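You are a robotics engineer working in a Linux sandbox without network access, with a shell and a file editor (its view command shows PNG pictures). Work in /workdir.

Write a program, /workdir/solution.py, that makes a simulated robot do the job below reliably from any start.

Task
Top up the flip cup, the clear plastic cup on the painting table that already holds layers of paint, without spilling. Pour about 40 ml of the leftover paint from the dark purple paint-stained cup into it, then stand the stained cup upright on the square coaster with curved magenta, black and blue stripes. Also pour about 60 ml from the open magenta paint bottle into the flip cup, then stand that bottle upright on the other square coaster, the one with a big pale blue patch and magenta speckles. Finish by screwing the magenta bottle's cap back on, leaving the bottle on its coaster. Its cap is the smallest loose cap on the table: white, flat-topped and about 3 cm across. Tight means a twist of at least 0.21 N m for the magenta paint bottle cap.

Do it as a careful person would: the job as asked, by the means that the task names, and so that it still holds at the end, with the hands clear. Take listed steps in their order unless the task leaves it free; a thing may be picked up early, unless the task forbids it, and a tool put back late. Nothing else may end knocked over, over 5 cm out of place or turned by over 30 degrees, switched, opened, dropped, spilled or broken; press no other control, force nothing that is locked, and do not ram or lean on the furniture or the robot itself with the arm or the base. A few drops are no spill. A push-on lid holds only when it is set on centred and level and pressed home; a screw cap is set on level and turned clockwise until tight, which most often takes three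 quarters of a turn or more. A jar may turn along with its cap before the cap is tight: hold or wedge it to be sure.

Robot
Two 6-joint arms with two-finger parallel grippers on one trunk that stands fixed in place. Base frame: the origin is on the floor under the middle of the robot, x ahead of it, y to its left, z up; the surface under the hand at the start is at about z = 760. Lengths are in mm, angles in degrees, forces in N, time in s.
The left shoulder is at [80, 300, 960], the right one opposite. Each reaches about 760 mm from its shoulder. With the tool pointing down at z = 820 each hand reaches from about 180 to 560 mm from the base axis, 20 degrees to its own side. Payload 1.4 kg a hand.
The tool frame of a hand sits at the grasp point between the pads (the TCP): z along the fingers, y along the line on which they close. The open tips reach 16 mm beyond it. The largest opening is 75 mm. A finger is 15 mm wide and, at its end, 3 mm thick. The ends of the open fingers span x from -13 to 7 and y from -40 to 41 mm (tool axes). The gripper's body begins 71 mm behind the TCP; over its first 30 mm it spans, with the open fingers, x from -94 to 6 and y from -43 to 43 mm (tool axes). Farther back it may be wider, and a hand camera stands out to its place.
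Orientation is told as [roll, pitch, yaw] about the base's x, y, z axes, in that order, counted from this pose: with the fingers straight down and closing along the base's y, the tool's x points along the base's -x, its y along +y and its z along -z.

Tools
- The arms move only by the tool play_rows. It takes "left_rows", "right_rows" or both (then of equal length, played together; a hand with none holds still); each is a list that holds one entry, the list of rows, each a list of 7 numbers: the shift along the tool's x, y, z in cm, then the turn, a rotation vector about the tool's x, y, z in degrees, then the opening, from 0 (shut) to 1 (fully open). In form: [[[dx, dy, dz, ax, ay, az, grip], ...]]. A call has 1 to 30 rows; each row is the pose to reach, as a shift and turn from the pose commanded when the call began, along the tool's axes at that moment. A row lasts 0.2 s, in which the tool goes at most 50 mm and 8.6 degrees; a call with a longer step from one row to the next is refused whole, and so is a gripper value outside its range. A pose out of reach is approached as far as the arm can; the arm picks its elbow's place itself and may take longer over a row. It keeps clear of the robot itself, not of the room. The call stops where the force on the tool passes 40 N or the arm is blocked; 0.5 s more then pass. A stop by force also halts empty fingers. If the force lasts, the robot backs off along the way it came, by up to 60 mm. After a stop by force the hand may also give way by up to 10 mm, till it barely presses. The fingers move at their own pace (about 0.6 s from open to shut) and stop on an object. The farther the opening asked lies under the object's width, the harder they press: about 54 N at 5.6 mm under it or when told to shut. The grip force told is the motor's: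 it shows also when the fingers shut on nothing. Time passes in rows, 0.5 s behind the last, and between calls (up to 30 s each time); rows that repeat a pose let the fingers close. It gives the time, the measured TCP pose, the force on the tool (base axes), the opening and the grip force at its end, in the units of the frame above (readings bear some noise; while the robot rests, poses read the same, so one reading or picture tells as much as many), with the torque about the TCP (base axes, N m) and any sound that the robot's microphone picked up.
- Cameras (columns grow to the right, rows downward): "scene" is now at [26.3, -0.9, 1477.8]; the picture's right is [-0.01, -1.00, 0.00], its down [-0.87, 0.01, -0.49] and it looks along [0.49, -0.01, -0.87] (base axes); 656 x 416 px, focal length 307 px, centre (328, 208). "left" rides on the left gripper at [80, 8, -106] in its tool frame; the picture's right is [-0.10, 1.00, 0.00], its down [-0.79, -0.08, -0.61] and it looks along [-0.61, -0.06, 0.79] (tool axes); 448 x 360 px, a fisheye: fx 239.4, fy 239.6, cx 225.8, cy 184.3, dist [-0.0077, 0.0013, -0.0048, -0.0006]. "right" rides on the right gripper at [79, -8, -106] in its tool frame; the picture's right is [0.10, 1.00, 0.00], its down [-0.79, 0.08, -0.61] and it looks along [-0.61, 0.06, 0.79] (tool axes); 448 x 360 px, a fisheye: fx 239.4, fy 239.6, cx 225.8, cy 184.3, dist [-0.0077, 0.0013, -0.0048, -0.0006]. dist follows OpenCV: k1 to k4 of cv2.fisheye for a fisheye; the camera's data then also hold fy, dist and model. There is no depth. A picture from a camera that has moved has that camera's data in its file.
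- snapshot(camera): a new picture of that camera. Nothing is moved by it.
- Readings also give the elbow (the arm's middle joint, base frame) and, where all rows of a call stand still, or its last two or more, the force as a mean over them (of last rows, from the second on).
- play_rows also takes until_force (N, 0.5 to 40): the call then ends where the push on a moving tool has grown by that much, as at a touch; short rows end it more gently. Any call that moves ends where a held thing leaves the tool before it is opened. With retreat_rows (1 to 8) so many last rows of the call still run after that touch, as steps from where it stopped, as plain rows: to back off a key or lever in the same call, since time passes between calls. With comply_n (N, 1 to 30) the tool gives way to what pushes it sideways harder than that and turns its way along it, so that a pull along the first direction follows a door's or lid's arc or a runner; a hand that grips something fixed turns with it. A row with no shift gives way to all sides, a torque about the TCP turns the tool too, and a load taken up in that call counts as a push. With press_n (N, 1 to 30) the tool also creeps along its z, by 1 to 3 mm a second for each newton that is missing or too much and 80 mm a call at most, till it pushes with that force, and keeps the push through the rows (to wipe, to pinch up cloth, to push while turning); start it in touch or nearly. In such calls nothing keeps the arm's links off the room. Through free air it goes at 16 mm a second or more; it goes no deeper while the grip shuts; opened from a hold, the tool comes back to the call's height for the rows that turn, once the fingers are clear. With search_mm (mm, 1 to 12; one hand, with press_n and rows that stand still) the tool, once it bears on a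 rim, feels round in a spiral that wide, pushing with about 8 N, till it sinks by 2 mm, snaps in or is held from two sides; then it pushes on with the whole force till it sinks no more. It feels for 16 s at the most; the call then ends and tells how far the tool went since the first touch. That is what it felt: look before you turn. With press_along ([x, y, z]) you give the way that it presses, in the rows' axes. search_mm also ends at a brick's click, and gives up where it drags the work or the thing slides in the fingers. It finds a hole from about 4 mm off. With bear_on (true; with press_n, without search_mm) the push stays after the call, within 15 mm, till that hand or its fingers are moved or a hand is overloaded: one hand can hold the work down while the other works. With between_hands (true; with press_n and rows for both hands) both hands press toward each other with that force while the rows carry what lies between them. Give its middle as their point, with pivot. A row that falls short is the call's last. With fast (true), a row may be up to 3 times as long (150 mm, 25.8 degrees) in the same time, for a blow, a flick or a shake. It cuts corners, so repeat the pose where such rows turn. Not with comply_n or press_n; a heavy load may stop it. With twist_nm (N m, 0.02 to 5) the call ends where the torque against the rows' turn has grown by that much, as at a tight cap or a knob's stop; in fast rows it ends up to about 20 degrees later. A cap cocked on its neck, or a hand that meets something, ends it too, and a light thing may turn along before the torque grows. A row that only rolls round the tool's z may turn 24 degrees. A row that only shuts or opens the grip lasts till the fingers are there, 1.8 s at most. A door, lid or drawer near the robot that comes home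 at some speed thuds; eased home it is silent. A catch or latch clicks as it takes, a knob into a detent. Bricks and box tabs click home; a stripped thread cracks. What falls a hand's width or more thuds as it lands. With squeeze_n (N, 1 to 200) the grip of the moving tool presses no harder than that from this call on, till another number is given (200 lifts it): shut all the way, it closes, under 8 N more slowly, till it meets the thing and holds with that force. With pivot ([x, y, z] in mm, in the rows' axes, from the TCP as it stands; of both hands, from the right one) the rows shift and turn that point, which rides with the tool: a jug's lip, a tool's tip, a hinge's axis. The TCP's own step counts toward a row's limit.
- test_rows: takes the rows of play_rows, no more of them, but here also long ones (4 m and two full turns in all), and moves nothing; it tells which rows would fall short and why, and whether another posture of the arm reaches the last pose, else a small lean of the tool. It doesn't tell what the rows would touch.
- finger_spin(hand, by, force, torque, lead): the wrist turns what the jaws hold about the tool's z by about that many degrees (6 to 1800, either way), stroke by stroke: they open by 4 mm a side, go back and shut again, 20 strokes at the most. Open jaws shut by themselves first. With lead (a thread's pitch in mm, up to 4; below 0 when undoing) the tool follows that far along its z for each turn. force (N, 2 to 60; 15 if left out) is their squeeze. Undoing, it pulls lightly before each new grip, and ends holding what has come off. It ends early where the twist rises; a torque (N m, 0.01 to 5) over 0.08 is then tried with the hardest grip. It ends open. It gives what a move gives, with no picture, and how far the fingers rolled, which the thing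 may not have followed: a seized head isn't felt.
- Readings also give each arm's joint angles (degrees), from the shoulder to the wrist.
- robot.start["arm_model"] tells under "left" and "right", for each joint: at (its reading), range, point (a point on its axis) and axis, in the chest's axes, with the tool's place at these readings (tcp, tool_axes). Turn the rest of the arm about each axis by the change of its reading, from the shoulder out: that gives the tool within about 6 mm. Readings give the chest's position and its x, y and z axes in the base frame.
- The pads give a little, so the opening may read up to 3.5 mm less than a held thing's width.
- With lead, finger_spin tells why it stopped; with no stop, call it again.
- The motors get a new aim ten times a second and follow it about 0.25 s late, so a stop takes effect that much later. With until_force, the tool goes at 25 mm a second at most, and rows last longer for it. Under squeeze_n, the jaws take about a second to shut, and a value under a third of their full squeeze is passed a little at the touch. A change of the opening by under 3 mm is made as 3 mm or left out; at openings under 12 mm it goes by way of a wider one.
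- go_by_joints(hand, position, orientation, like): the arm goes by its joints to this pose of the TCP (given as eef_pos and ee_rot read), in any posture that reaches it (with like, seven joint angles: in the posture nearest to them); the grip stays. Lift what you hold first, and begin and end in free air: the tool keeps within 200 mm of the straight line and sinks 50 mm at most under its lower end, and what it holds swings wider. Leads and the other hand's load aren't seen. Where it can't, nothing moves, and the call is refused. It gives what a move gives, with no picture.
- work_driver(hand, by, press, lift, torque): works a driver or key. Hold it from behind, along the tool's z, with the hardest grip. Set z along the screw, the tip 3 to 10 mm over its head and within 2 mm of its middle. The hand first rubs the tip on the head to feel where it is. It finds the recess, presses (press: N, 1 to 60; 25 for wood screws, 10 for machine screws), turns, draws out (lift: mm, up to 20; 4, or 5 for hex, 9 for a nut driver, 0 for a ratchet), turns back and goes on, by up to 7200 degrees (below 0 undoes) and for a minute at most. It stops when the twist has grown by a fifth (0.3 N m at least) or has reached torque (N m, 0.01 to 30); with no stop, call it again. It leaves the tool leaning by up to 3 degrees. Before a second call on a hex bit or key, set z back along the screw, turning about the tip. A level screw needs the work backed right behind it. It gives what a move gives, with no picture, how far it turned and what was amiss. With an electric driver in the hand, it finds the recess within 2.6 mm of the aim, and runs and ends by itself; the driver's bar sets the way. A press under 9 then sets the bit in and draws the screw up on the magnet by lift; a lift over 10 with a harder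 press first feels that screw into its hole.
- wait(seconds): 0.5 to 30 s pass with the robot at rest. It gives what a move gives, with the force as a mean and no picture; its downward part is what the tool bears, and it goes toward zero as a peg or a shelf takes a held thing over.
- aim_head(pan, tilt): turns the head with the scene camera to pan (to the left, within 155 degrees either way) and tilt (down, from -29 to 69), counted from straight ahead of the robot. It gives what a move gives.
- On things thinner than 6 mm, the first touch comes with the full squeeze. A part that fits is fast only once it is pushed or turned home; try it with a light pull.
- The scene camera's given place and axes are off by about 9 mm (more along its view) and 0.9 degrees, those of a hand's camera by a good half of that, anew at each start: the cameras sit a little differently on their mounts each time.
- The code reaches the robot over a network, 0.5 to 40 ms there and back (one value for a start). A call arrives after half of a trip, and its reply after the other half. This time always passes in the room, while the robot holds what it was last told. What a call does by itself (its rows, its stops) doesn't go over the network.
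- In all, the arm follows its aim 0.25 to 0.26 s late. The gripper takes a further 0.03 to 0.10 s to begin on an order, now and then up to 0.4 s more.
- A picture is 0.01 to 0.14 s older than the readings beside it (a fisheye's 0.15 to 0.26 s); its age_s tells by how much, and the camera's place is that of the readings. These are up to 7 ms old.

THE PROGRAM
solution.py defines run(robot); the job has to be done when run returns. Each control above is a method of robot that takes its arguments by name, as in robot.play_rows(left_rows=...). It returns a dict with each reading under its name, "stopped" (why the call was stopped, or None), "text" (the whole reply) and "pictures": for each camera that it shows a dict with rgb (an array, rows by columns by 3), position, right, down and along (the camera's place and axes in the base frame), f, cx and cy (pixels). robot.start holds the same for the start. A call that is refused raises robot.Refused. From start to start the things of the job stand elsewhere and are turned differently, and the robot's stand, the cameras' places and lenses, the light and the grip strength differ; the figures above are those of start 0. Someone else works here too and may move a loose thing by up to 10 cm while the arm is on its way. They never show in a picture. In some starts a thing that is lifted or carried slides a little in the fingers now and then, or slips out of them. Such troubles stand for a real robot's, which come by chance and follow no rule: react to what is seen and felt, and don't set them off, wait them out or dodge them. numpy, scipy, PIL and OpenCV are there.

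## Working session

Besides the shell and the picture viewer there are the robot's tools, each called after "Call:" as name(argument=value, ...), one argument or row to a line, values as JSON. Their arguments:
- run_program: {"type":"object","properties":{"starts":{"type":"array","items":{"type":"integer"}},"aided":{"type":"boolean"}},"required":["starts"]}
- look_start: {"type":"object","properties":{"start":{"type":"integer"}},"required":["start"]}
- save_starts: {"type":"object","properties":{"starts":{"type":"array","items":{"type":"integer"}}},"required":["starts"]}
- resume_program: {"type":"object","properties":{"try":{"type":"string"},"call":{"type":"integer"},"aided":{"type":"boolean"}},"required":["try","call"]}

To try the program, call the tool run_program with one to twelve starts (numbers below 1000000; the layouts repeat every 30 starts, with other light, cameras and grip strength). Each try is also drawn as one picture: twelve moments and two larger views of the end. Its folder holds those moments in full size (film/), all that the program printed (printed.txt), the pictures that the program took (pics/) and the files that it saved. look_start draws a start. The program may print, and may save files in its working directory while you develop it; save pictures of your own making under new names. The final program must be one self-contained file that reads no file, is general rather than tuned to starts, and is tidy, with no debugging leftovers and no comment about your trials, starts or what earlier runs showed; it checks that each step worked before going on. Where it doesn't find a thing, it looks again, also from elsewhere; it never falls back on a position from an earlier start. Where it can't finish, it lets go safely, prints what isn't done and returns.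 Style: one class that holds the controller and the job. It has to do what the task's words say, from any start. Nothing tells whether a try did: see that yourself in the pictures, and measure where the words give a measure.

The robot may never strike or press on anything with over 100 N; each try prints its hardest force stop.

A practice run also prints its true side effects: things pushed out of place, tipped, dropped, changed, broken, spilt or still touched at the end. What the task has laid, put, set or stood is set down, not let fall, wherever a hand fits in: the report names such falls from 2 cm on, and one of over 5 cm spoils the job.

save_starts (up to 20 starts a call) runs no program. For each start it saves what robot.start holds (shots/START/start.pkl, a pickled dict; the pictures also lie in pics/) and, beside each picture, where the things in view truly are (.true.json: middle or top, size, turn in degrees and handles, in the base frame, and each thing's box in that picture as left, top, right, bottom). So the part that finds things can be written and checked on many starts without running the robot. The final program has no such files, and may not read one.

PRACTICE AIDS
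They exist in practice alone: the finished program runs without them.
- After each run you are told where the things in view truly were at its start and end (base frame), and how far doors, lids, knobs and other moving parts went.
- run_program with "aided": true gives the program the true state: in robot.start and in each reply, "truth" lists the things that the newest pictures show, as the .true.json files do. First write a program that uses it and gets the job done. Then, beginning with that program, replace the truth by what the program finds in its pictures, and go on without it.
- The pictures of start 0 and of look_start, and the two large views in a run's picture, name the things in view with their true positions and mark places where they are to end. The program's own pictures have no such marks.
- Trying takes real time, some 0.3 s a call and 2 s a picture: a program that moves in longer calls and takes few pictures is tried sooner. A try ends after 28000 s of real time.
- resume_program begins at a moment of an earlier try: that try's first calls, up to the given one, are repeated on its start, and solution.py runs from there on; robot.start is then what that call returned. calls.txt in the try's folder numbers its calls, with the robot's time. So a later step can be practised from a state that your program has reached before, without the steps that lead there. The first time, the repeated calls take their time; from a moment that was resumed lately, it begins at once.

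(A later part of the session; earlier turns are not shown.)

```bash
cd /workdir && cat src/3_control.py
```

```text
class PaintJob:
    """The controller of both arms, and the job."""

    def __init__(self, robot):
        self.robot = robot
        self.reading = dict(robot.start)
        self.calibration = np.zeros(48)
        self.covariance = np.diag(np.r_[SCENE_SPREAD, ARM_SPREAD, ARM_SPREAD] ** 2)
        self.scene = None
        self.things = {}
        self.level = USUAL_LEVEL
        self.wanted = {}
        self.arms = {}
        for side in SIGN:
            place, axes = self.read_pose(side)
            camera = self.make_view(side, robot.start['pictures'][side])
            self.arms[side] = SimpleNamespace(
                aim=(place, axes), lag=np.zeros(6), grip=1.0, held=None,
                seen_at=self.joints(side), mount=(axes.T @ (camera.place - place),
                                                  axes.T @ camera.axes))

    # ---- Readings and calibration ----

    def call(self, tool, **arguments):
        reply = getattr(self.robot, tool)(**arguments)
        self.reading.update(reply)
        return reply

    def read_pose(self, side):
        axes = Rotation.from_euler('xyz', self.reading[side + '_ee_rot'], degrees=True)
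        return np.array(self.reading[side + '_eef_pos'], float), axes.as_matrix() @ TOOL_DOWN

    def joints(self, side):
        return inverse(side, *self.read_pose(side))

    def width(self, side):
        return self.reading[side + '_gripper_width']

    def true_skeleton(self, side, q, calibration=None):
        errors = (self.calibration if calibration is None else calibration)[PART[side]]
        joints, place, axes = skeleton(side, q + errors[OFFSET] + errors[DRIFT])
        return joints + errors[SHIFT], place + errors[SHIFT], axes

    def pose(self, side):
        """Where the tool truly is."""
        return self.true_skeleton(side, self.joints(side))[1:]

    def held_pose(self, side):
        """Foot point and axes of what a hand holds."""
        (place, axes), held = self.pose(side), self.arms[side].held
        return place + axes @ held.foot, axes @ held.axes

    def tool_pose(self, side, foot, axes):
        """The tool's pose that gives the held thing this foot point and these axes."""
        held = self.arms[side].held
        tool = axes @ held.axes.T
        return foot - tool @ held.foot, tool

    def joints_for(self, side, pose):
        """The joint readings at which the tool truly has this pose."""
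        errors = self.calibration[PART[side]]
        return inverse(side, pose[0] - errors[SHIFT], pose[1]) - errors[OFFSET] - errors[DRIFT]

    def mount(self, side, calibration):
        error = calibration[PART[side]][MOUNT]
        place, axes = self.arms[side].mount
        return place + error[:3], turn(error[3:]) @ axes

    def place_camera(self, view, calibration):
        """Set a view's place and axes according to a calibration."""
        if view.camera == 'scene':
            error = calibration[PART['scene']]
            view.place, view.axes = view.told[0] + error[:3], turn(error[3:]) @ view.told[1]
        else:
            _, place, axes = self.true_skeleton(view.camera, view.joints, calibration)
            shift, rotation = self.mount(view.camera, calibration)
            view.place, view.axes = place + axes @ shift, axes @ rotation

    def refine(self, misfit, start, tolerance):
        """Calibration and covariance that weigh pixel misfits against what is known so far."""
        root = np.linalg.cholesky(self.covariance)
        state = np.linalg.solve(root, start - self.calibration)
        for _ in range(4):
            calibration = self.calibration + root @ state
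            error = misfit(calibration)
            slope = np.array([misfit(calibration + 1e-3 * step) - error for step in root.T]) * 1e3
            weight = 1 / (tolerance * np.sqrt(1 + (error ** 2).sum(1, keepdims=True) / tolerance ** 2))
            slope = (slope * weight).reshape(len(state), -1)
            information = slope @ slope.T + np.eye(len(state))
            state -= np.linalg.solve(information, slope @ (error * weight).ravel() + state)
        return self.calibration + root @ state, root @ np.linalg.inv(information) @ root.T

    def register(self, view):
        """Update the calibration from the cloth in a hand's view; tell whether it was found."""
        arm, scene = self.arms[view.camera], self.scene
        drift = np.arange(48)[PART[view.camera]][DRIFT]
        kept = np.exp(-np.linalg.norm(view.joints - arm.seen_at) / 40 - 0.02)
        arm.seen_at = view.joints
        self.calibration[drift] *= kept
        self.covariance[drift] *= kept
        self.covariance[:, drift] *= kept
        self.covariance[drift, drift] += (1 - kept ** 2) * ARM_SPREAD[DRIFT] ** 2

        def misfit(calibration):
            self.place_camera(view, calibration)
            self.place_camera(scene, calibration)
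            return project(view, on_table(scene, there)) - here

        rough = self.covariance.diagonal()[PART[view.camera]][OFFSET].max() > 2
        result, found = (self.calibration, self.covariance), False
        for search, tolerance in ((24, 4), (8, 2), (4, 1)) if rough else ((7, 2), (4, 1)):
            self.place_camera(view, result[0])
            self.place_camera(scene, result[0])
            here, there = match_cloth(view, scene, search)
            if len(here) < 10:
                break
            if search > 10:
                error = misfit(result[0])
                alike = np.linalg.norm(error[:, None] - error, axis=-1) < 9
                here, there = (pixels[alike[alike.sum(1).argmax()]] for pixels in (here, there))
            result = self.refine(misfit, result[0], tolerance)
        else:
            fitting = np.linalg.norm(misfit(result[0]), axis=1) < 1.6
            view.support = fitting.sum(), len(fitting)
            found = fitting.sum() >= max(10, 0.45 * len(fitting))
        if found:
            self.calibration, self.covariance = result
        self.place_camera(view, self.calibration)
        self.place_camera(scene, self.calibration)
        return found

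    def calibrate_mount(self, side, views):
        """Fix the camera's place on the hand from the open fingertips, dark in all views."""
        bright = np.sort([view.rgb.mean(-1, dtype=np.float32) for view in views], 0)[-1]
        limit = 0.45 * (np.percentile(bright[170:260, 100:350], 10)
                        + np.percentile(bright[130:200, 100:350], 60))
        dark = cv2.resize(bright[120:250], None, fx=4, fy=4, interpolation=cv2.INTER_CUBIC) < limit
        labels = cv2.connectedComponents(dark.astype(np.uint8))[1]
        points = FINGERTIP * [[1, -1, 1], [1, 1, 1]]

        def tips(calibration):
            place, axes = self.mount(side, calibration)
            return to_pixels(views[0], (points - place) @ axes)

        seen = []
        for (column, _), outward in zip(tips(self.calibration), (-1, 1)):
            rows, columns = np.nonzero(labels == labels[4 * 110, int(4 * (column + 18 * outward))])
            top = rows.min()
            seen.append([(columns[rows < top + 16].mean() - 1.5) / 4, (top - 2) / 4 + 120])
        if np.abs(tips(self.calibration) - seen).max() < 20:
            self.calibration, self.covariance = self.refine(
                lambda calibration: tips(calibration) - seen, self.calibration, 0.8)

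    # ---- Pictures ----

    def make_view(self, camera, picture):
        left, _, right = np.linalg.svd(np.c_[picture['right'], picture['down'], picture['along']])
        told = np.array(picture['position'], float), left @ right
        fisheye = picture.get('model') == 'fisheye'
        return SimpleNamespace(
            camera=camera, rgb=np.ascontiguousarray(picture['rgb']), told=told,
            place=told[0], axes=told[1], joints=self.joints(camera) if camera in SIGN else None,
            focal=np.array([picture['f'], picture.get('fy', picture['f'])]),
            centre=np.array([picture['cx'], picture['cy']]) - 0.5,
            level=self.level, edges={}, lens=np.r_[picture['dist'][::-1], 1] if fisheye else None)

    def snapshot(self, camera):
        view = self.make_view(camera, self.call('snapshot', camera=camera)['pictures'][camera])
        self.place_camera(view, self.calibration)
        return view

    def look(self, camera):
        """A calibrated view, with the parts that the robot itself hides marked."""
        self.call('wait', seconds=0.5)
        view = self.snapshot(camera)
        view.open = self.open_part(view)
        if camera in SIGN:
            view.registered = self.register(view)
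        return view

    def open_part(self, view):
        """Mask that is 1 where the robot is not in the way."""
        mask = np.ones(view.rgb.shape[:2], np.uint8)
        ball = ring(12) @ view.axes.T
        for side in SIGN:
            place, axes = self.pose(side)
            if side != view.camera:
                for sphere in self.spheres(side, self.joints(side), with_load=False):
                    hide(mask, view, sphere[:3] + ball * (sphere[3] + 6))
                continue
            half = self.width(side) / 2
            for sign in (-1, 1):
                finger = [(7, half - 1, 17), (7, half + 4, 17), (-9, half - 1, 16),
                          (-94, half - 1, -62), (7, half - 1, -64), (7, half + 24, -52)]
                hide(mask, view, place + (np.array(finger) * [1, sign, 1]) @ axes.T)
            body = itertools.product((-94, 8), np.linspace(-45, 45, 5), (-100, -62))
            hide(mask, view, place + np.array(list(body)) @ axes.T)
        if view.lens is not None:
            lit = np.zeros_like(mask)
            mask &= cv2.circle(lit, tuple(view.centre.astype(int).tolist()), 245, 1, -1)
        return mask.astype(np.float32)

    # ---- Motion ----

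    def send(self, side, poses, **options):
        """Play commanded poses, one a row; return the reason if the robot stopped early."""
        arm = self.arms[side]
        for first in range(0, len(poses), 30):
            part, (place, axes) = poses[first:first + 30], arm.aim
            rows = [np.r_[axes.T @ (p - place) / 10, turn_vector(axes.T @ a), arm.grip].tolist()
                    for p, a in part]
            reply = self.call('play_rows', **{side + '_rows': [rows]}, **options)
            arm.aim = part[-1]
            trouble = reply['stopped'] or ('out of reach' in reply['text'] and 'out of reach')
            if trouble or 'press_n' in options:
                arm.aim, arm.lag = self.read_pose(side), np.zeros(6)
            self.check_grip(side, trouble)
            if trouble:
                return trouble
        return None

    def check_grip(self, side, trouble):
        """Give up the present step if the fingers have lost what they held."""
        arm = self.arms[side]
        if arm.held and arm.grip == 0:
            if trouble:
                self.call('wait', seconds=1.0)
            if self.width(side) < GRASPS[arm.held.name].widths[0] - 6:
                name = arm.held.name
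                self.things[name], arm.held = np.r_[self.held_pose(side)[0][:2], TABLE], None
                raise RuntimeError(f'the {name} slipped out of the fingers')

    def follow(self, side, path, pace=1.0, **options):
        """Go through joint readings, keeping the present sag and allowing for joint friction."""
        arm = self.arms[side]
        path = np.vstack([self.joints(side), *path])
        poses = [forward(side, q) for q in path]
        steps = [max(np.linalg.norm(b[0] - a[0]) / 30,
                     np.linalg.norm(turn_vector(a[1].T @ b[1])) / 5, 1e-6)
                 for a, b in zip(poses, poses[1:])]
        along = np.r_[0, np.cumsum(steps)] / pace
        count = int(along[-1] * 1.1) + 1
        speeds = np.minimum(np.minimum(np.arange(count), np.arange(count)[::-1]) + 1, 3.0)
        while along[-1] * speeds.max() > speeds.sum():
            speeds = np.insert(speeds, len(speeds) // 2, 3.0)
        stations = np.cumsum(speeds) / speeds.sum() * along[-1]
        last = path[0]
        sag = inverse(side, *arm.aim) - last - JOINT_FRICTION * arm.lag
        commands = []
        for q in np.array([np.interp(stations, along, joint) for joint in path.T]).T:
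            arm.lag = np.clip(arm.lag + (q - last) / 0.1, -1, 1)
            last = q
            commands.append(forward(side, np.clip(q + sag + JOINT_FRICTION * arm.lag,
                                                  JOINT_RANGE[:, 0] + 0.3, JOINT_RANGE[:, 1] - 0.3)))
        return self.send(side, commands, **options)

    def glide(self, side, pose, pace=0.4, **options):
        """Move the tool along a straight line."""
        path = [self.joints_for(side, step) for step in straight(self.pose(side), pose)]
        return self.follow(side, path, pace, **options)

    def settle(self, side, pose, tolerance=1.2):
        """Work off what sag and friction have left of the way to a pose."""
        for _ in range(4):
            place, axes = self.pose(side)
            if max(np.linalg.norm(place - pose[0]),
                   2 * np.linalg.norm(turn_vector(axes.T @ pose[1]))) < tolerance:
                break
            if self.glide(side, pose):
                break

    def set_grip(self, side, opening, **options):
        arm = self.arms[side]
        arm.grip = opening
        self.send(side, [arm.aim] * (6 if opening == 0 else 3), **options)

    # ---- Planning ----

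    def spheres(self, side, q, with_load=True, width=None):
        joints, place, axes = self.true_skeleton(side, q)
        spheres = arm_spheres(side, joints, place, axes, width or self.width(side))
        held = self.arms[side].held
        if held and with_load:
            points = place + (held.foot + held.skin @ held.axes.T) @ axes.T
            spheres = np.vstack([spheres, np.c_[points, np.zeros(len(points))]])
        return spheres

    def clearance(self, side, path, ignore=(), other=None, width=None):
        """Least gap to the things, table, far clutter, trunk and other arm at each step."""
        if other is None:
            other = self.spheres(OTHER[side], self.joints(OTHER[side]))
        spheres = np.array([self.spheres(side, q, width=width) for q in path])
        points, radii = spheres[..., :3], spheres[..., 3]
        x, y, z = np.moveaxis(points, -1, 0)
        gaps = [z - TABLE + 14, np.maximum(x - 30, np.abs(y) - 100),
                np.hypot((x - 165).clip(0), (z - 905).clip(0)) + np.where(radii > 45, 100, 0)]
        gaps += [distance_to(SHAPES[name], points - foot) + (14 if name in PATTERNS else 0)
                 for name, foot in self.things.items() if name not in ignore]
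        if 'flip cup' in self.things:
            edge = max(self.things['flip cup'][0] + 60, 640)
            gaps += [np.maximum(edge + depth - x, z - TABLE - height)
                     for depth, height in ((0, 85), (150, 300))]
        if len(other):
            squares = ((points ** 2).sum(-1)[..., None] + (other[:, :3] ** 2).sum(1)
                       - 2 * points @ other[:, :3].T)
            gaps.append((np.sqrt(np.abs(squares)) - other[:, 3]).min(-1) - 12)
        return (np.min(gaps, 0) - radii).min(1)

    def merit(self, side, poses, enough=35, **options):
        """How well a set of poses keeps off obstacles and joint stops; below 0 if it does not."""
        path = [self.joints_for(side, pose) for pose in poses]
        margin = joint_margin(path) - 2
        if margin < 0:
            return margin - 100
        gap = self.clearance(side, path, **options).min()
        return gap if gap < 0 else np.sqrt(min(gap / enough, 1) * min(margin / 12, 1))

    def swing(self, side, start, end):
        """Joint readings from one pose to another, by the joints; a held thing stays upright."""
        first, last = self.joints_for(side, start), self.joints_for(side, end)
        path = np.linspace(first, last, int(np.abs(last - first).max() / 3) + 2)[1:]
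        held = self.arms[side].held
        if held is None or held.name == 'cap':
            return list(path)
        leans = np.linspace(start[1] @ held.axes[:, 2], end[1] @ held.axes[:, 2], len(path) + 1)[1:]
        poses = [self.true_skeleton(side, q)[1:] for q in path]
        return [self.joints_for(side, (place, turn_onto(axes @ held.axes[:, 2], lean) @ axes))
                for (place, axes), lean in zip(poses, leans)]

    def route(self, side, goal, ignore=()):
        """The shortest of several ways to a pose that is reachable and clear, or None."""
        start = self.pose(side)
        ends = self.clearance(side, [self.joints(side), self.joints_for(side, goal)], ignore)
        routes, least = [], min(0.5, joint_margin(self.joints(side)) - 0.5)
        detours = [None] if self.arms[side].held else [None, self.home(side)]
        detours += [((start[0] + goal[0]) / 2 * [1, 1, 0] + [x, y * SIGN[side], 1040],
                     start[1] @ turn(turn_vector(start[1].T @ goal[1]) / 2))
                    for x, y in ((0, 0), (-80, 0), (0, 120), (60, 60))]
        for rise, drop, via in itertools.product((0, 50, 110, 180), (0, 50, 110, 180), detours):
            high, over = (start[0] + rise * UP, start[1]), (goal[0] + drop * UP, goal[1])
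            stations = [high, over] if via is None else [high, via, over]
            length = sum(np.linalg.norm(a[0] - b[0]) for a, b in zip(stations, stations[1:]))
            routes.append((length + rise + drop + 100 * len(stations), len(routes), stations))
        best, most = None, -np.inf
        for _, _, stations in sorted(routes):
            if joint_margin([self.joints_for(side, pose) for pose in stations]) < least:
                continue
            path = [self.joints_for(side, pose) for pose in straight(start, stations[0])]
            for a, b in zip(stations, stations[1:]):
                path += self.swing(side, a, b)
            path += [self.joints_for(side, pose) for pose in straight(stations[-1], goal)]
            if joint_margin(path) < least:
                continue
            moved = np.abs(np.array(path)[:, None] - [path[0], path[-1]]).max(-1)
            wanted = np.minimum((ends - 3 + moved * 1.5).min(1), 30)
            spare = (self.clearance(side, path, ignore) - wanted).min()
            if spare > most:
                best, most = path, spare
            if spare >= 0:
                break
        return best if most > -18 else None

    def travel(self, side, goal, ignore=()):
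        path = self.route(side, goal, ignore)
        if path is None:
            raise RuntimeError(f'the {side} hand has no clear way')
        trouble = self.follow(side, path, 0.6 if self.arms[side].held else 1.0)
        if trouble:
            raise RuntimeError(f'the {side} hand was stopped: {trouble}')

    @staticmethod
    def home(side):
        return np.array([340.0, 340.0 * SIGN[side], 1015.0]), attitude(0, 72)

    def calibrate(self):
        """Take the scene picture that all others refer to, and let each hand see the table."""
        for side in SIGN:
            place, axes = self.pose(side)
            self.glide(side, (place + 100 * UP, axes), 1.0)
            self.travel(side, self.home(side))
        self.call('aim_head', pan=0, tilt=55)
        self.scene = self.look('scene')
        self.scene.cloth = self.scene.open
        views = []
        for side, sign in SIGN.items():
            own = [self.look(side)]
            for x, y, azimuth, pitch in ((370, 170, 10, 75), (520, 190, 5, 60), (420, 130, 70, 66)):
                self.travel(side, (np.array([x, y * sign, 1000.0]), attitude(-azimuth * sign, pitch)))
                own.append(self.look(side))
            self.travel(side, self.home(side))
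            if sum(view.registered for view in own) < 2:
                raise RuntimeError(f'the {side} camera does not recognise the table')
            self.calibrate_mount(side, own)
            views += [view for view in own if view.registered]
        scene = PART['scene']
        gain = self.covariance[:, scene] @ np.linalg.inv(self.covariance[scene, scene])
        self.covariance -= 0.9999 * gain @ self.covariance[scene]
        return [view for view in views if self.register(view)]
```

```bash
cd /workdir && cat src/4_find.py src/5_handle.py
```

```text
    # ---- Finding things ----

    def mask_for(self, name, view):
        """Where in a view neither the robot nor another thing hides a thing."""
        mask = view.open.copy()
        bodies = {other: (foot, np.eye(3)) for other, foot in self.things.items()}
        bodies.update({arm.held.name: self.held_pose(side)
                       for side, arm in self.arms.items() if arm.held})
        reach = np.linalg.norm(bodies[name][0] - view.place) if name in bodies else np.inf
        for other, (foot, axes) in bodies.items():
            behind = np.linalg.norm(foot - view.place) > reach + 20 and name not in PATTERNS
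            if other != name and SHAPES[other][-1, 0] > 30 and not behind:
                hide(mask, view, foot + (skin(SHAPES[other]) * 1.04) @ axes.T)
        return mask

    def search(self, name, views, centre, reach):
        masks = [self.mask_for(name, view) for view in views]
        if name in PATTERNS:
            return search_coaster(name, views, masks, centre, reach)
        taken = [(foot, SHAPES[name][0, 1] + SHAPES[other][0, 1])
                 for other, foot in self.things.items() if other != name and other not in PATTERNS]
        return search_round(name, views, masks, centre, reach, taken)

    def find(self, name, views):
        """Measure a thing's place anew, also if it was moved; tell whether it was seen."""
        known = self.things[name]
        foot, match = self.search(name, views, known, 15)
        if match < GOOD_MATCH[name] + 0.1:
            if all(view.camera in SIGN for view in views):
                views = views + [self.look('scene')]
            joint = self.search(name, views, known, 15)
            elsewhere, better = self.search(name, views, known, 135)
            if better > joint[1] + 0.07:
                foot, match = elsewhere, better
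            elif joint[1] > match:
                foot, match = joint
        if match >= GOOD_MATCH[name]:
            self.things[name] = foot
        return match >= GOOD_MATCH[name]

    def check_hold(self, side, views):
        """Measure how far the held thing has slid and turned between the fingers."""
        held, (place, axes) = self.arms[side].held, self.pose(side)
        spread = np.zeros((3, 6))
        spread[0, :3], spread[1, :3], spread[2, 3:] = 4 * axes[:, 0], 4 * axes[:, 2], 5 * axes[:, 1]
        masks = [self.mask_for(held.name, view) for view in views]
        if held.name == 'cap':
            spread, masks = np.vstack([0.5 * spread, np.r_[0.7 * axes[:, 1], 0, 0, 0]]), [
                np.ones_like(mask) for mask in masks]
        foot, lean, match, before = fit_pose(held.name, views, masks, place, *self.held_pose(side), spread)
        if match >= 0.8 * GOOD_MATCH[held.name] and (match > before + 0.06 or held.name == 'cap'):
            held.foot, held.axes = axes.T @ (foot - place), axes.T @ lean
        return np.array([match, before]) * 10

    def glance(self):
        """See in the scene camera whether anything has been moved."""
        view = self.look('scene')
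        for name, known in self.things.items():
            covered = any(np.linalg.norm(foot - known) < 40 and foot[2] > known[2]
                          for foot in self.things.values())
            if name == 'cap' or covered:
                continue
            _, match = self.search(name, [view], known, 10)
            if match < GOOD_MATCH[name]:
                foot, better = self.search(name, [view], known, 135)
                if better > max(GOOD_MATCH[name], match) + 0.07:
                    self.things[name] = foot

    def viewpoints(self, side, name, height, ranges, elevations, busy=()):
        """Poses from which a hand sees a thing past the other arm's poses, best first."""
        other = OTHER[side]
        path = [self.joints_for(other, pose) for pose in busy] or [self.joints(other)]
        arm = np.vstack([self.spheres(other, q) for q in path])
        screen = np.vstack([self.spheres(other, q, with_load=False) for q in path])
        target = self.things[name] + height * UP
        shift = self.mount(side, self.calibration)[0]
        rest = self.joints_for(side, self.home(side))
        choices = []
        for azimuth, reach, elevation, off, roll in itertools.product(
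                range(-120, 121, 15), ranges, elevations, (12, 26), (0, -90, 90, 180)):
            axes = attitude(azimuth, elevation, roll)
            camera = target - reach * axes[:, 2]
            sight = np.linspace(target, camera, 20)[4:] + np.multiply.outer([-18, 0, 18], axes[:, 1])[:, None]
            axes = axes @ turn([0, off, 0])
            pose = camera - axes @ shift, axes
            merit = self.merit(side, [pose], 45, other=arm)
            if merit < 0.3:
                continue
            sight = sight.reshape(-1, 3)
            free = min([(np.linalg.norm(sight[:, None] - screen[:, :3], axis=-1) - screen[:, 3]).min()]
                       + [distance_to(SHAPES[thing], sight - foot).min()
                          for thing, foot in self.things.items() if thing != name])
            if name == 'flip cup':
                free = min(free, (np.linalg.norm(sight[:, None] - arm[:, :3], axis=-1) - arm[:, 3]).min())
            effort = np.abs(self.joints_for(side, pose) - rest).sum() / 1200 + reach / 500
            choices.append((merit + min(free, 15) / 25 - effort, azimuth, pose))
        choices.sort(key=lambda choice: -choice[0])
        distinct = []
        for _, azimuth, pose in choices:
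            if all(abs(azimuth - earlier) > 25 for earlier, _ in distinct):
                distinct.append((azimuth, pose))
        return [pose for _, pose in distinct]

    def watch(self, side, name, height=10, ranges=(280, 350, 440), elevations=(40, 55), busy=()):
        """Bring a free hand's camera to where it sees a thing; return that view."""
        views = []
        for pose in self.viewpoints(side, name, height, ranges, elevations, busy)[:4]:
            if self.route(side, pose) is not None:
                self.travel(side, pose)
                views.append(self.look(side))
                if self.find(name, views[-1:]):
                    return views[-1]
        foot, match = self.search(name, views + [self.look('scene')], *WORKSPACE)
        if match < 0.85 * GOOD_MATCH[name] or not views:
            raise RuntimeError(f'the {name} cannot be found')
        self.things[name] = foot
        return views[-1]

    def survey(self):
        """Calibrate, and find all things of the job."""
        views = self.calibrate()
        for name in ('cup', 'bottle', 'flip cup', 'striped coaster', 'pale coaster', 'cap'):
            some = [self.scene] + views[1::2]
            self.things[name], match = self.search(name, some, *WORKSPACE)
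            if match < GOOD_MATCH[name]:
                self.watch('left' if self.things[name][1] > 0 else 'right', name)
        for name, foot in self.things.items():
            hide(self.scene.cloth, self.scene, foot + skin(SHAPES[name]) * [0.9, 0.9, 1])

    # ---- Taking and setting down ----

    @staticmethod
    def way_in(grasp, foot, azimuth):
        axes = attitude(azimuth, grasp.pitch, grasp.roll)
        return [(foot - back * heading(azimuth) + up * UP, axes) for back, up in grasp.way]

    def grasp_merit(self, side, name, grasp, azimuth):
        way = self.way_in(grasp, self.things[name], azimuth)
        return (self.merit(side, way, ignore=[name], width=75 * grasp.opening)
                - abs(azimuth - np.mean(grasp.azimuths)) / 1000)

    def reach_for(self, side, name, grasp, azimuth):
        """Go in on a thing, looking on the way, and grip it; back out if that fails."""
        planned = self.things[name]
        self.arms[side].grip = grasp.opening
        self.travel(side, self.way_in(grasp, planned, azimuth)[0])
        for stage in range(len(grasp.way)):
            pose = self.way_in(grasp, self.things[name], azimuth)[stage]
            if self.glide(side, pose, 0.35):
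                break
            self.settle(side, pose)
            if stage == len(grasp.way) - 1:
                continue
            view, known = self.look(side), self.things[name]
            foot, match = self.search(name, [view], known, 12)
            if match < (0.6 if stage else 0.9) * GOOD_MATCH[name] or np.linalg.norm(foot - planned) > 14:
                break
            if name == 'bottle':
                foot = foot - heading(azimuth) * (heading(azimuth) @ (foot - known))
            if match >= 0.9 * GOOD_MATCH[name]:
                self.things[name] = foot
        else:
            self.set_grip(side, 0.0, squeeze_n=grasp.squeeze)
            if grasp.widths[0] < self.width(side) < grasp.widths[1]:
                return True
            self.set_grip(side, grasp.opening)
        for pose in self.way_in(grasp, planned, azimuth)[:stage][::-1]:
            self.glide(side, pose)
        return False

    def grip(self, side, name, grasps, extra_merit=lambda pose: 0):
        """Find a thing where it stands and shut the fingers on it; return their azimuth."""
        for _ in range(4):
            self.glance()
            self.watch(side, name)
            choices = [(self.grasp_merit(side, name, grasp, azimuth), grasp, azimuth)
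                       for grasp in grasps for azimuth in grasp.azimuths]
            choices = [(merit + extra_merit(self.way_in(grasp, self.things[name], azimuth)[-1]),
                        grasp, azimuth) for merit, grasp, azimuth in choices if merit > -8]
            for _, grasp, azimuth in sorted(choices, key=lambda choice: -choice[0])[:8]:
                if self.route(side, self.way_in(grasp, self.things[name], azimuth)[0]) is not None:
                    break
            else:
                raise RuntimeError(f'the {name} is out of reach')
            if self.reach_for(side, name, grasp, azimuth):
                return azimuth
        raise RuntimeError(f'the {name} could not be gripped')

    def take(self, side, name):
        """Grip a thing and lift it, unless the hand holds it already."""
        arm = self.arms[side]
        if arm.held:
            return
        azimuth = self.grip(side, name, [GRASPS[name]])
        place, axes = self.pose(side)
        origin = self.things.pop(name)
        arm.held = SimpleNamespace(
            name=name, origin=origin, azimuth=azimuth, skin=skin(SHAPES[name]),
            foot=axes.T @ (origin - place) * [1, 0, 1], axes=axes.T @ turn([0, 0, azimuth]))
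        self.glide(side, (place + 70 * UP, axes))
        self.settle(side, (place + 70 * UP, axes), 4)

    def set_down(self, side, foot, azimuth):
        """Lower the held thing till it stands, let go and draw back."""
        arm, facing = self.arms[side], turn([0, 0, azimuth])
        name = arm.held.name
        near = self.tool_pose(side, foot + 14 * UP, facing)
        self.glide(side, near)
        self.settle(side, near, 2)
        for _ in range(9):
            height = self.held_pose(side)[0][2]
            self.glide(side, self.tool_pose(side, np.r_[foot[:2], height - 5], facing), 0.15)
            if self.held_pose(side)[0][2] > height - 2 and height < foot[2] + 8:
                break
        self.relax(side)
        self.things[name], arm.held = np.r_[self.held_pose(side)[0][:2], foot[2]], None
        self.release(side)

    def relax(self, side):
        """Bring the command back to where the tool is, so that it presses on nothing."""
        arm = self.arms[side]
        self.send(side, [pose for step in straight(arm.aim, self.read_pose(side))
                         for pose in (step, step)])
        arm.lag = np.zeros(6)

    def release(self, side, distance=70):
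        """Open the fingers and draw them back from what stands between them."""
        self.set_grip(side, 1.0)
        self.glide(side, self.drawn_back(self.pose(side), distance), 0.35)

    @staticmethod
    def drawn_back(pose, distance=70):
        place, axes = pose
        if axes[2, 2] < -0.85:
            return place + 45 * UP, axes
        return place - distance * axes[:, 2] * [1, 1, 0] / np.hypot(*axes[:2, 2]) + 6 * UP, axes

    def stand_on(self, side, name, coaster):
        """Stand a thing on a coaster, watched by the other hand."""
        watcher, azimuths = OTHER[side], GRASPS[name].azimuths

        def top():
            return self.things[coaster] + COASTER_SHAPE[-1, 0] * UP

        def poses(azimuth):
            place, axes = self.tool_pose(side, top(), turn([0, 0, azimuth]))
            return [(place + 45 * UP, axes), (place, axes), self.drawn_back((place, axes))]

        self.take(side, name)
        self.glance()
        for _ in range(4):
            planned = self.things[coaster]
            azimuth = max(azimuths, key=lambda azimuth: self.merit(
                side, poses(azimuth), ignore=[coaster], other=(), width=75)
                - abs(azimuth - np.mean(azimuths)) / 1000)
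            self.watch(watcher, coaster, busy=poses(azimuth) + [self.pose(side)])
            if np.linalg.norm(self.things[coaster] - planned) > 15:
                continue
            self.travel(side, poses(azimuth)[0])
            view = self.look(watcher)
            self.check_hold(side, [view, self.look(side)])
            self.find(coaster, [view])
            if np.linalg.norm(self.things[coaster] - planned) < 15:
                break
        else:
            raise RuntimeError(f'the {coaster} does not stay in place')
        self.set_down(side, top(), azimuth)
        if not self.stands_on(name, coaster, [self.look(watcher), self.look('scene')]):
            raise RuntimeError(f'the {name} is not seen standing on the {coaster}')
        self.go_home()

    def stands_on(self, name, coaster, views):
        return (self.find(name, views)
                and np.linalg.norm((self.things[name] - self.things[coaster])[:2]) < 22)

    def go_home(self):
        """Take the empty hands out of the way, the higher one first."""
        for side in sorted(SIGN, key=lambda side: -self.pose(side)[0][2]):
            away = np.linalg.norm(self.pose(side)[0] - self.home(side)[0])
            if not self.arms[side].held and away > 30:
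                self.travel(side, self.home(side))
```

```bash
cd /workdir && cat src/6_pour.py src/7_cap.py src/8_job.py src/dbg.py
```

```text
    # ---- Pouring ----

    def pour_pose(self, side, way, tilt, rise=0):
        """The tool's pose that tilts the held thing with its lip over the flip cup, just clear."""
        held, flip = self.arms[side].held, self.things['flip cup']
        azimuth, toward = way
        height, radius = SHAPES[held.name][-1]
        lean = turn(np.cross(UP, heading(toward)) * tilt)
        axes = lean @ turn([0, 0, azimuth])
        foot = flip - 6 * heading(toward) - lean @ (radius * heading(toward) + height * UP)
        place, tool = self.tool_pose(side, foot, axes)
        hand = arm_spheres(side, np.zeros((4, 3)), place, tool, self.width(side))[:HAND_SPHERES]
        body = np.vstack([hand, np.c_[foot + held.skin @ axes.T, np.zeros(len(held.skin))]])
        aside = np.hypot(*(body[:, :2] - flip[:2]).T) - FLIP_SHAPE[-1, 1] - body[:, 3]
        below = body[:, 3] + POUR_GAP - np.maximum(aside - 8, 0) * 1.2 - (body[:, 2] - flip[2])
        return place + (FLIP_SHAPE[-1, 0] + below.max() + rise) * UP, tool

    def pour_poses(self, side, way):
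        tilts = POUR_TILTS[self.arms[side].held.name]
        return [self.pour_pose(side, way, tilts[0], 40)] + [self.pour_pose(side, way, t) for t in tilts]

    def plan_pour(self, side):
        """Azimuth of the fingers and direction of a low pour from the hand's own side."""
        held, choices = self.arms[side].held, []
        lip = held.foot + held.axes[:, 2] * SHAPES[held.name][-1, 0]
        for azimuth, aside in itertools.product(range(-130, 91, 5), (45, 60, 75, 90)):
            for way in ((azimuth, azimuth - aside), (azimuth, azimuth + aside)):
                across = -SIGN[side] * heading(way[1])[1]
                if across < 0:
                    continue
                poses = self.pour_poses(side, way)
                merit = self.merit(side, poses, ignore=['flip cup'], other=())
                fall = (poses[3][0] + poses[3][1] @ lip)[2] - TABLE - FLIP_SHAPE[-1, 0]
                choices.append((merit - fall / 300 + across / 5, merit, way))
        _, merit, way = max(choices)
        if merit < 0:
            raise RuntimeError('the flip cup is out of reach')
        return way

    def approach_flip_cup(self, side):
        """Bring the watching hand and the paint to the flip cup; return the way to pour."""
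        watcher = OTHER[side]
        self.glance()
        for _ in range(4):
            planned = self.things['flip cup']
            way = self.plan_pour(side)
            poses = self.pour_poses(side, way)
            self.watch(watcher, 'flip cup', 70, (270, 310, 360), (50, 58), poses + [self.pose(side)])
            if np.linalg.norm(self.things['flip cup'] - planned) > 15:
                continue
            self.travel(side, poses[0])
            view = self.look(watcher)
            self.check_hold(side, [view, self.look(side)])
            if self.find('flip cup', [view]) and np.linalg.norm(self.things['flip cup'] - planned) < 15:
                return way, view
        raise RuntimeError('the flip cup cannot be kept in view')

    def pour(self, side, name, amount):
        """Pour an amount into the flip cup while the other hand watches the level."""
        watcher, tilts = OTHER[side], POUR_TILTS[name]
        self.take(side, name)
        way, view = self.approach_flip_cup(side)
        gauge = make_gauge(view, self.things['flip cup'])
        self.level = paint_level(gauge, view, self.level - 6, self.level + 6)[0]
        base = self.level - (0 if self.wanted else SKIN_HEIGHT)
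        wanted = self.wanted.setdefault(name, volume_below(base) + amount)

        def missing():
            view = self.snapshot(watcher)
            self.level, contrast = paint_level(gauge, view, self.level - 4, self.level + 9)
            self.note(view, tilt, self.level, amount - wanted + volume_below(self.level), 10 * contrast)
            return wanted - volume_below(self.level)

        tilt = tilts[0]
        self.glide(side, self.pour_pose(side, way, tilt))
        self.settle(side, self.pour_pose(side, way, tilt), 3)
        history = [(self.reading['time_s'], missing())]
        for _ in range(150):
            (then, before), (now, left) = history[max(len(history) - 3, 0)], history[-1]
            rate = max(before - left, 0) / max(now - then, 0.5)
            if left < 1.3 * rate + 1:
                break
            if rate > 2.0:
                self.call('wait', seconds=0.5)
            elif tilt >= tilts[-1]:
                break
            else:
                tilt += 2.0 if history[0][1] - left < 3 else 1.0
                self.glide(side, self.pour_pose(side, way, tilt))
            left = missing()
            history.append((self.reading['time_s'], left))
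        self.follow(side, [self.joints_for(side, self.pour_pose(side, way, angle))
                           for angle in np.linspace(tilt, tilts[0], 12)])
        for _ in range(3):
            self.call('wait', seconds=1.5)
            missing()
        self.glide(side, self.pour_poses(side, way)[0])
        self.go_home()

    def note(self, *values):
        pass

    # ---- The cap ----

    def cap_pose(self, foot, azimuth):
        return self.tool_pose('right', foot, turn([0, 0, azimuth]))

    def cap_azimuth(self):
        x, y, _ = self.held_pose('right')[1][:, 0]
        return np.degrees(np.arctan2(y, x))

    def plan_strokes(self, holder):
        """Merit, start and end of the best stroke on the cap beside the left arm's spheres."""
        mouth = self.things['bottle'] + MOUTH_HEIGHT * UP
        azimuths = np.arange(-40, 116, 8)
        merits = [self.merit('right', [self.cap_pose(mouth + rise * UP, azimuth) for rise in (-13, 34)],
                             20, ignore=['bottle'], other=holder, width=44)
                  for azimuth in azimuths]
        return max((min(merits[k:k + count + 1]) + count / 20, azimuths[k + count], azimuths[k])
                   for count in range(4, 11) for k in range(len(azimuths) - count))

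    def steady_bottle(self):
        """Hold the bottle on its coaster with the left hand, leaving room for the right."""
        def room(pose):
            return self.plan_strokes(self.spheres('left', self.joints_for('left', pose), width=57))[0]

        if self.arms['left'].grip > 0:
            self.grip('left', 'bottle', STEADYING_GRASPS, room)
            self.relax('left')

    def find_mouth(self, mouth):
        """Middle of the bottle's mouth at its known height, as the right hand sees it past the cap."""
        view = self.look('right')
        self.check_hold('right', [view])
        mouth, match = search_mouth(view, mouth)
        if match < GOOD_MATCH['mouth']:
            raise RuntimeError("the bottle's mouth cannot be seen")
        self.things['bottle'] = np.r_[mouth[:2], self.things['bottle'][2]]
        return mouth

    def lower_cap(self, mouth, azimuth):
        """Lower the cap along the neck's axis till it rests; return its height."""
        for rise, tolerance in ((8, 1.2), (3, 0.5)):
            self.glide('right', self.cap_pose(mouth + rise * UP, azimuth), 0.25)
            self.settle('right', self.cap_pose(mouth + rise * UP, azimuth), tolerance)
        heights = [self.held_pose('right')[0][2]]
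        while len(heights) < 3 or heights[-3] - heights[-1] > 2 and heights[-1] > mouth[2] - 16:
            self.glide('right', self.cap_pose(np.r_[mouth[:2], heights[-1] - 3], azimuth), 0.1)
            heights.append(self.held_pose('right')[0][2])
        return heights[-1]

    def seat_cap(self, azimuth):
        """Set the cap level on the neck, so that it sinks onto the thread."""
        mouth = self.things['bottle'] + MOUTH_HEIGHT * UP
        top = mouth[2]
        self.travel('right', self.cap_pose(mouth + 36 * UP, azimuth))
        for _ in range(5):
            self.settle('right', self.cap_pose(mouth + 34 * UP, azimuth))
            mouth = self.find_mouth(mouth)
            self.settle('right', self.cap_pose(mouth + 27 * UP, azimuth), 0.8)
            mouth = self.find_mouth(mouth)
            height = self.lower_cap(mouth, azimuth)
            if height < top - 6:
                self.relax('right')
                return self.held_pose('right')[0]
            self.glide('right', self.cap_pose(mouth + 12 * UP, azimuth), 0.25)
            mouth[2] = np.clip(height, top - 3, top + 3)
        raise RuntimeError('the cap does not go onto the neck')

    def swivel(self, foot, azimuth, **options):
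        """Turn the right hand about the bottle's axis; return the angle and any stop."""
        start = self.cap_azimuth()
        path = [self.joints_for('right', self.cap_pose(foot, angle))
                for angle in np.linspace(start, azimuth, int(abs(azimuth - start) / 4) + 2)[1:]]
        stopped = self.follow('right', path, 0.9, **options)
        return start - self.cap_azimuth(), stopped

    def screw(self, foot, start, end):
        """Turn the cap clockwise, stroke by stroke, till the twist stops it twice in one place."""
        total, stops = 0, 0
        for _ in range(20):
            turned, stopped = self.swivel(foot, end, twist_nm=TIGHTENING_TWIST)
            total += turned
            if stopped and 'torque' in stopped:
                stops = stops + 1 if turned < 12 else 1
            else:
                stops = 0
            if stops == 3:
                return total
            self.relax('right')
            self.set_grip('right', 0.58)
            self.swivel(foot, start)
            self.settle('right', self.cap_pose(foot, start), 2)
            self.set_grip('right', 0.0, squeeze_n=GRASPS['cap'].squeeze)
        raise RuntimeError('the cap does not get tight')

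    def close_bottle(self):
        """Screw the cap on with the right hand while the left one holds the bottle."""
        self.take('right', 'cap')
        self.travel('right', self.home('right'))
        self.steady_bottle()
        _, start, end = self.plan_strokes(self.spheres('left', self.joints('left')))
        foot = self.seat_cap(start)
        self.screw(foot, start, end)
        self.arms['right'].held = None
        for side in ('right', 'left'):
            self.relax(side)
            self.release(side, 52)
            self.travel(side, self.home(side))

    # ---- The job ----

    def recover(self):
        """Open the empty hands and take them out of the way."""
        for side, arm in self.arms.items():
            if not arm.held and arm.grip == 0:
                self.release(side)
        self.go_home()

    def run(self):
        steps = [
            ('finding the things', self.survey),
            ('pouring from the stained cup', lambda: self.pour('left', 'cup', 40)),
            ('standing the cup on its coaster', lambda: self.stand_on('left', 'cup', 'striped coaster')),
            ('pouring from the bottle', lambda: self.pour('right', 'bottle', 60)),
            ('standing the bottle on its coaster', lambda: self.stand_on('right', 'bottle', 'pale coaster')),
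            ('screwing the cap on', self.close_bottle)]
        for index, (text, step) in enumerate(steps):
            for attempt in range(3):
                try:
                    if attempt:
                        self.recover()
                    step()
                    break
                except (RuntimeError, self.robot.Refused) as trouble:
                    print(f'Trouble in {text}: {trouble}')
            else:
                print('Not done:', '; '.join(text for text, _ in steps[index:]))
                return
        print('The job is done.')


def run(robot):
    PaintJob(robot).run()

import pickle, traceback, copy
NAMES={'cup':'paint stained cup','flip cup':'flip cup','striped coaster':'magenta and black coaster','bottle':'magenta paint bottle','pale coaster':'pale blue and magenta coaster','cap':'magenta paint bottle cap'}
class Dbg(PaintJob):
    n=0; calls=0
    def log(self,*a): print(f"[{self.calls} {self.reading['time_s']:.0f}]",*a,file=self.f,flush=True)
    def call(self,tool,**a):
        r=super().call(tool,**a); self.calls+=1
        with open('record.pkl','ab') as f: pickle.dump((self.calls,tool,a,{k:v for k,v in r.items() if k not in('pictures','text')}),f)
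        for t in r.get('truth') or []: self.T[t['name']]=t; self.fresh[t['name']]=self.calls
        extra=[l for l in r['text'].split('\n') if not l.startswith(('left_','right_','chest','head','time','left joints allow','right joints allow','taken','stops so far')) and l.strip()]
        if extra or r['stopped']: self.log('>>',tool,extra or r['stopped'])
        return r
    def save(self,v,tag):
        d=dict(vars(v)); d['edges']={}; d['open']=np.packbits(v.open>.5) if hasattr(v,'open') else None; d.pop('cloth',0)
        v.n=self.n
        pickle.dump({'view':d,'T':dict(self.T),'things':dict(self.things),'held':{s:(a.held,self.pose(s),self.width(s)) for s,a in self.arms.items()},'t':self.reading['time_s'],'off':self.off},open(f'v{self.n:03d}_{v.camera}_{tag}.pkl','wb')); self.n+=1
    def look(self,c):
        v=super().look(c); self.save(v,'look')
        if c!='scene' and self.things and not v.registered: self.log('unregistered',v.n,c)
        return v
    def heldtruth(self):
        for s,a in self.arms.items():
            if a.held and self.fresh.get(NAMES[a.held.name],-9)>=self.calls-2:
                t=self.T[NAMES[a.held.name]]; f,A=self.held_pose(s); c=f+A[:,2]*{'cup':62,'bottle':85,'cap':8.5}[a.held.name]
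                return 'err',c-t['centre']-self.off,'tilt',round(np.degrees(np.arccos(min(A[2,2],1))),1),t['tilt'],'w',self.width(s)
        return ()
    def check_hold(self,side,views):
        h=self.arms[side].held; f,A=h.foot.copy(),h.axes.copy(); b=self.heldtruth(); m=super().check_hold(side,views)
        self.log('  hold',h.name,views[-1].n,m,*b,*(('=>',*self.heldtruth()[:4],'d',h.foot-f,round(turn_vector(h.axes@A.T)[1],1)) if (h.foot!=f).any() else ())); return m
    def rel(self):
        c,b=self.T.get(NAMES['cap']),self.T.get(NAMES['bottle'])
        return ('true rel',np.array(c['centre'])-b['centre']-[0,0,93.5],'tilts',c['tilt'],b['tilt']) if c and b else ()
    def find_mouth(self,g):
        m=super().find_mouth(g); self.log('  mouth',m,'d',m-g,'rel',self.held_pose('right')[0]-m,*self.rel()); return m
    def lower_cap(self,m,az):
        h=super().lower_cap(m,az); self.log('  lowered',self.held_pose('right')[0]-m,self.reading['right_wrist_force'],*self.rel()); return h
    def swivel(self,foot,az,**k):
        r=super().swivel(foot,az,**k); self.log('  swivel',az,round(r[0],1),bool(r[1]),self.held_pose('right')[0]-foot,self.reading['right_wrist_force'],self.reading['right_ft_torque'],self.width('right'),*self.rel(),[self.T[NAMES[k]]['yaw'] for k in('cap','bottle') if self.T]); return r
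    def err(self,name,foot):
        t=self.T.get(NAMES[name]); return (foot-t['centre']-self.off)[:2] if t else foot
    def search(self,name,views,centre,reach):
        foot,m=super().search(name,views,centre,reach)
        if reach!=10 or m<GOOD_MATCH[name]: self.log('search',name,[getattr(v,'n','?') for v in views],reach,self.err(name,foot),round(float(m),2))
        return foot,m
    def survey(self):
        super().survey()
        if self.T: self.off=np.r_[np.mean([self.err(k,f) for k,f in self.things.items()],0),0]
        self.log('off',self.off,self.calibration[:6])
        for s in SIGN: self.log(s,*[self.calibration[PART[s]][k] for k in(OFFSET,SHIFT,MOUNT)])
    def note(self,view,*a):
        self.save(view,'pour'); t=[self.T[NAMES[x.held.name]]['tilt'] for x in self.arms.values() if x.held and self.T]
        self.log('  pour',view.n,np.array(a),t)
    def travel(self,side,goal,*a,**k):
        if self.things: self.log('travel',side,goal[0],self.joints_for(side,goal).round())
        return super().travel(side,goal,*a,**k)
def _wrap(name):
    def f(self,*a,**k):
        self.log('==',name,*[x for x in a if isinstance(x,(str,int,float,np.integer))])
        if name in CHECK:
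            d={k:v for k,v in vars(self).items() if k not in('robot','f')}; d['reading']={k:v for k,v in d['reading'].items() if k!='pictures'}; d['scene']=copy.copy(d['scene']); d['scene'].edges={}
            pickle.dump(d,open(f'state{self.calls:03d}_{name}.pkl','wb'))
        t=time.process_time(); r=getattr(PaintJob,name)(self,*a,**k)
        if r is not None and not isinstance(r,SimpleNamespace): self.log('  ->',name,r,f'{time.process_time()-t:.0f}s')
        return r
    setattr(Dbg,name,f)
CHECK=('pour','stand_on','close_bottle','steady_bottle','seat_cap','screw')
for _n in('take','pour','stand_on','set_down','reach_for','close_bottle','seat_cap','screw','plan_pour','steady_bottle','release'):
    if hasattr(PaintJob,_n): _wrap(_n)
STATE=None
def experiment(j): j.run()
def run(robot):
    np.set_printoptions(precision=1,suppress=True,linewidth=170)
    if STATE:
        j=Dbg.__new__(Dbg); vars(j).update(pickle.load(open(STATE,'rb'))); j.robot=robot; j.reading.update(robot.start)
    else:
        j=Dbg(robot); j.T={}; j.fresh={}; j.off=np.zeros(3)
    j.f=open('log.txt','w')
    import builtins; globals()['print']=lambda *a,**k:(builtins.print(*a,**k),k or j.log('PRINT',*a))
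    try: experiment(j)
    except Exception: j.log(traceback.format_exc()); print(traceback.format_exc()[-400:])
```

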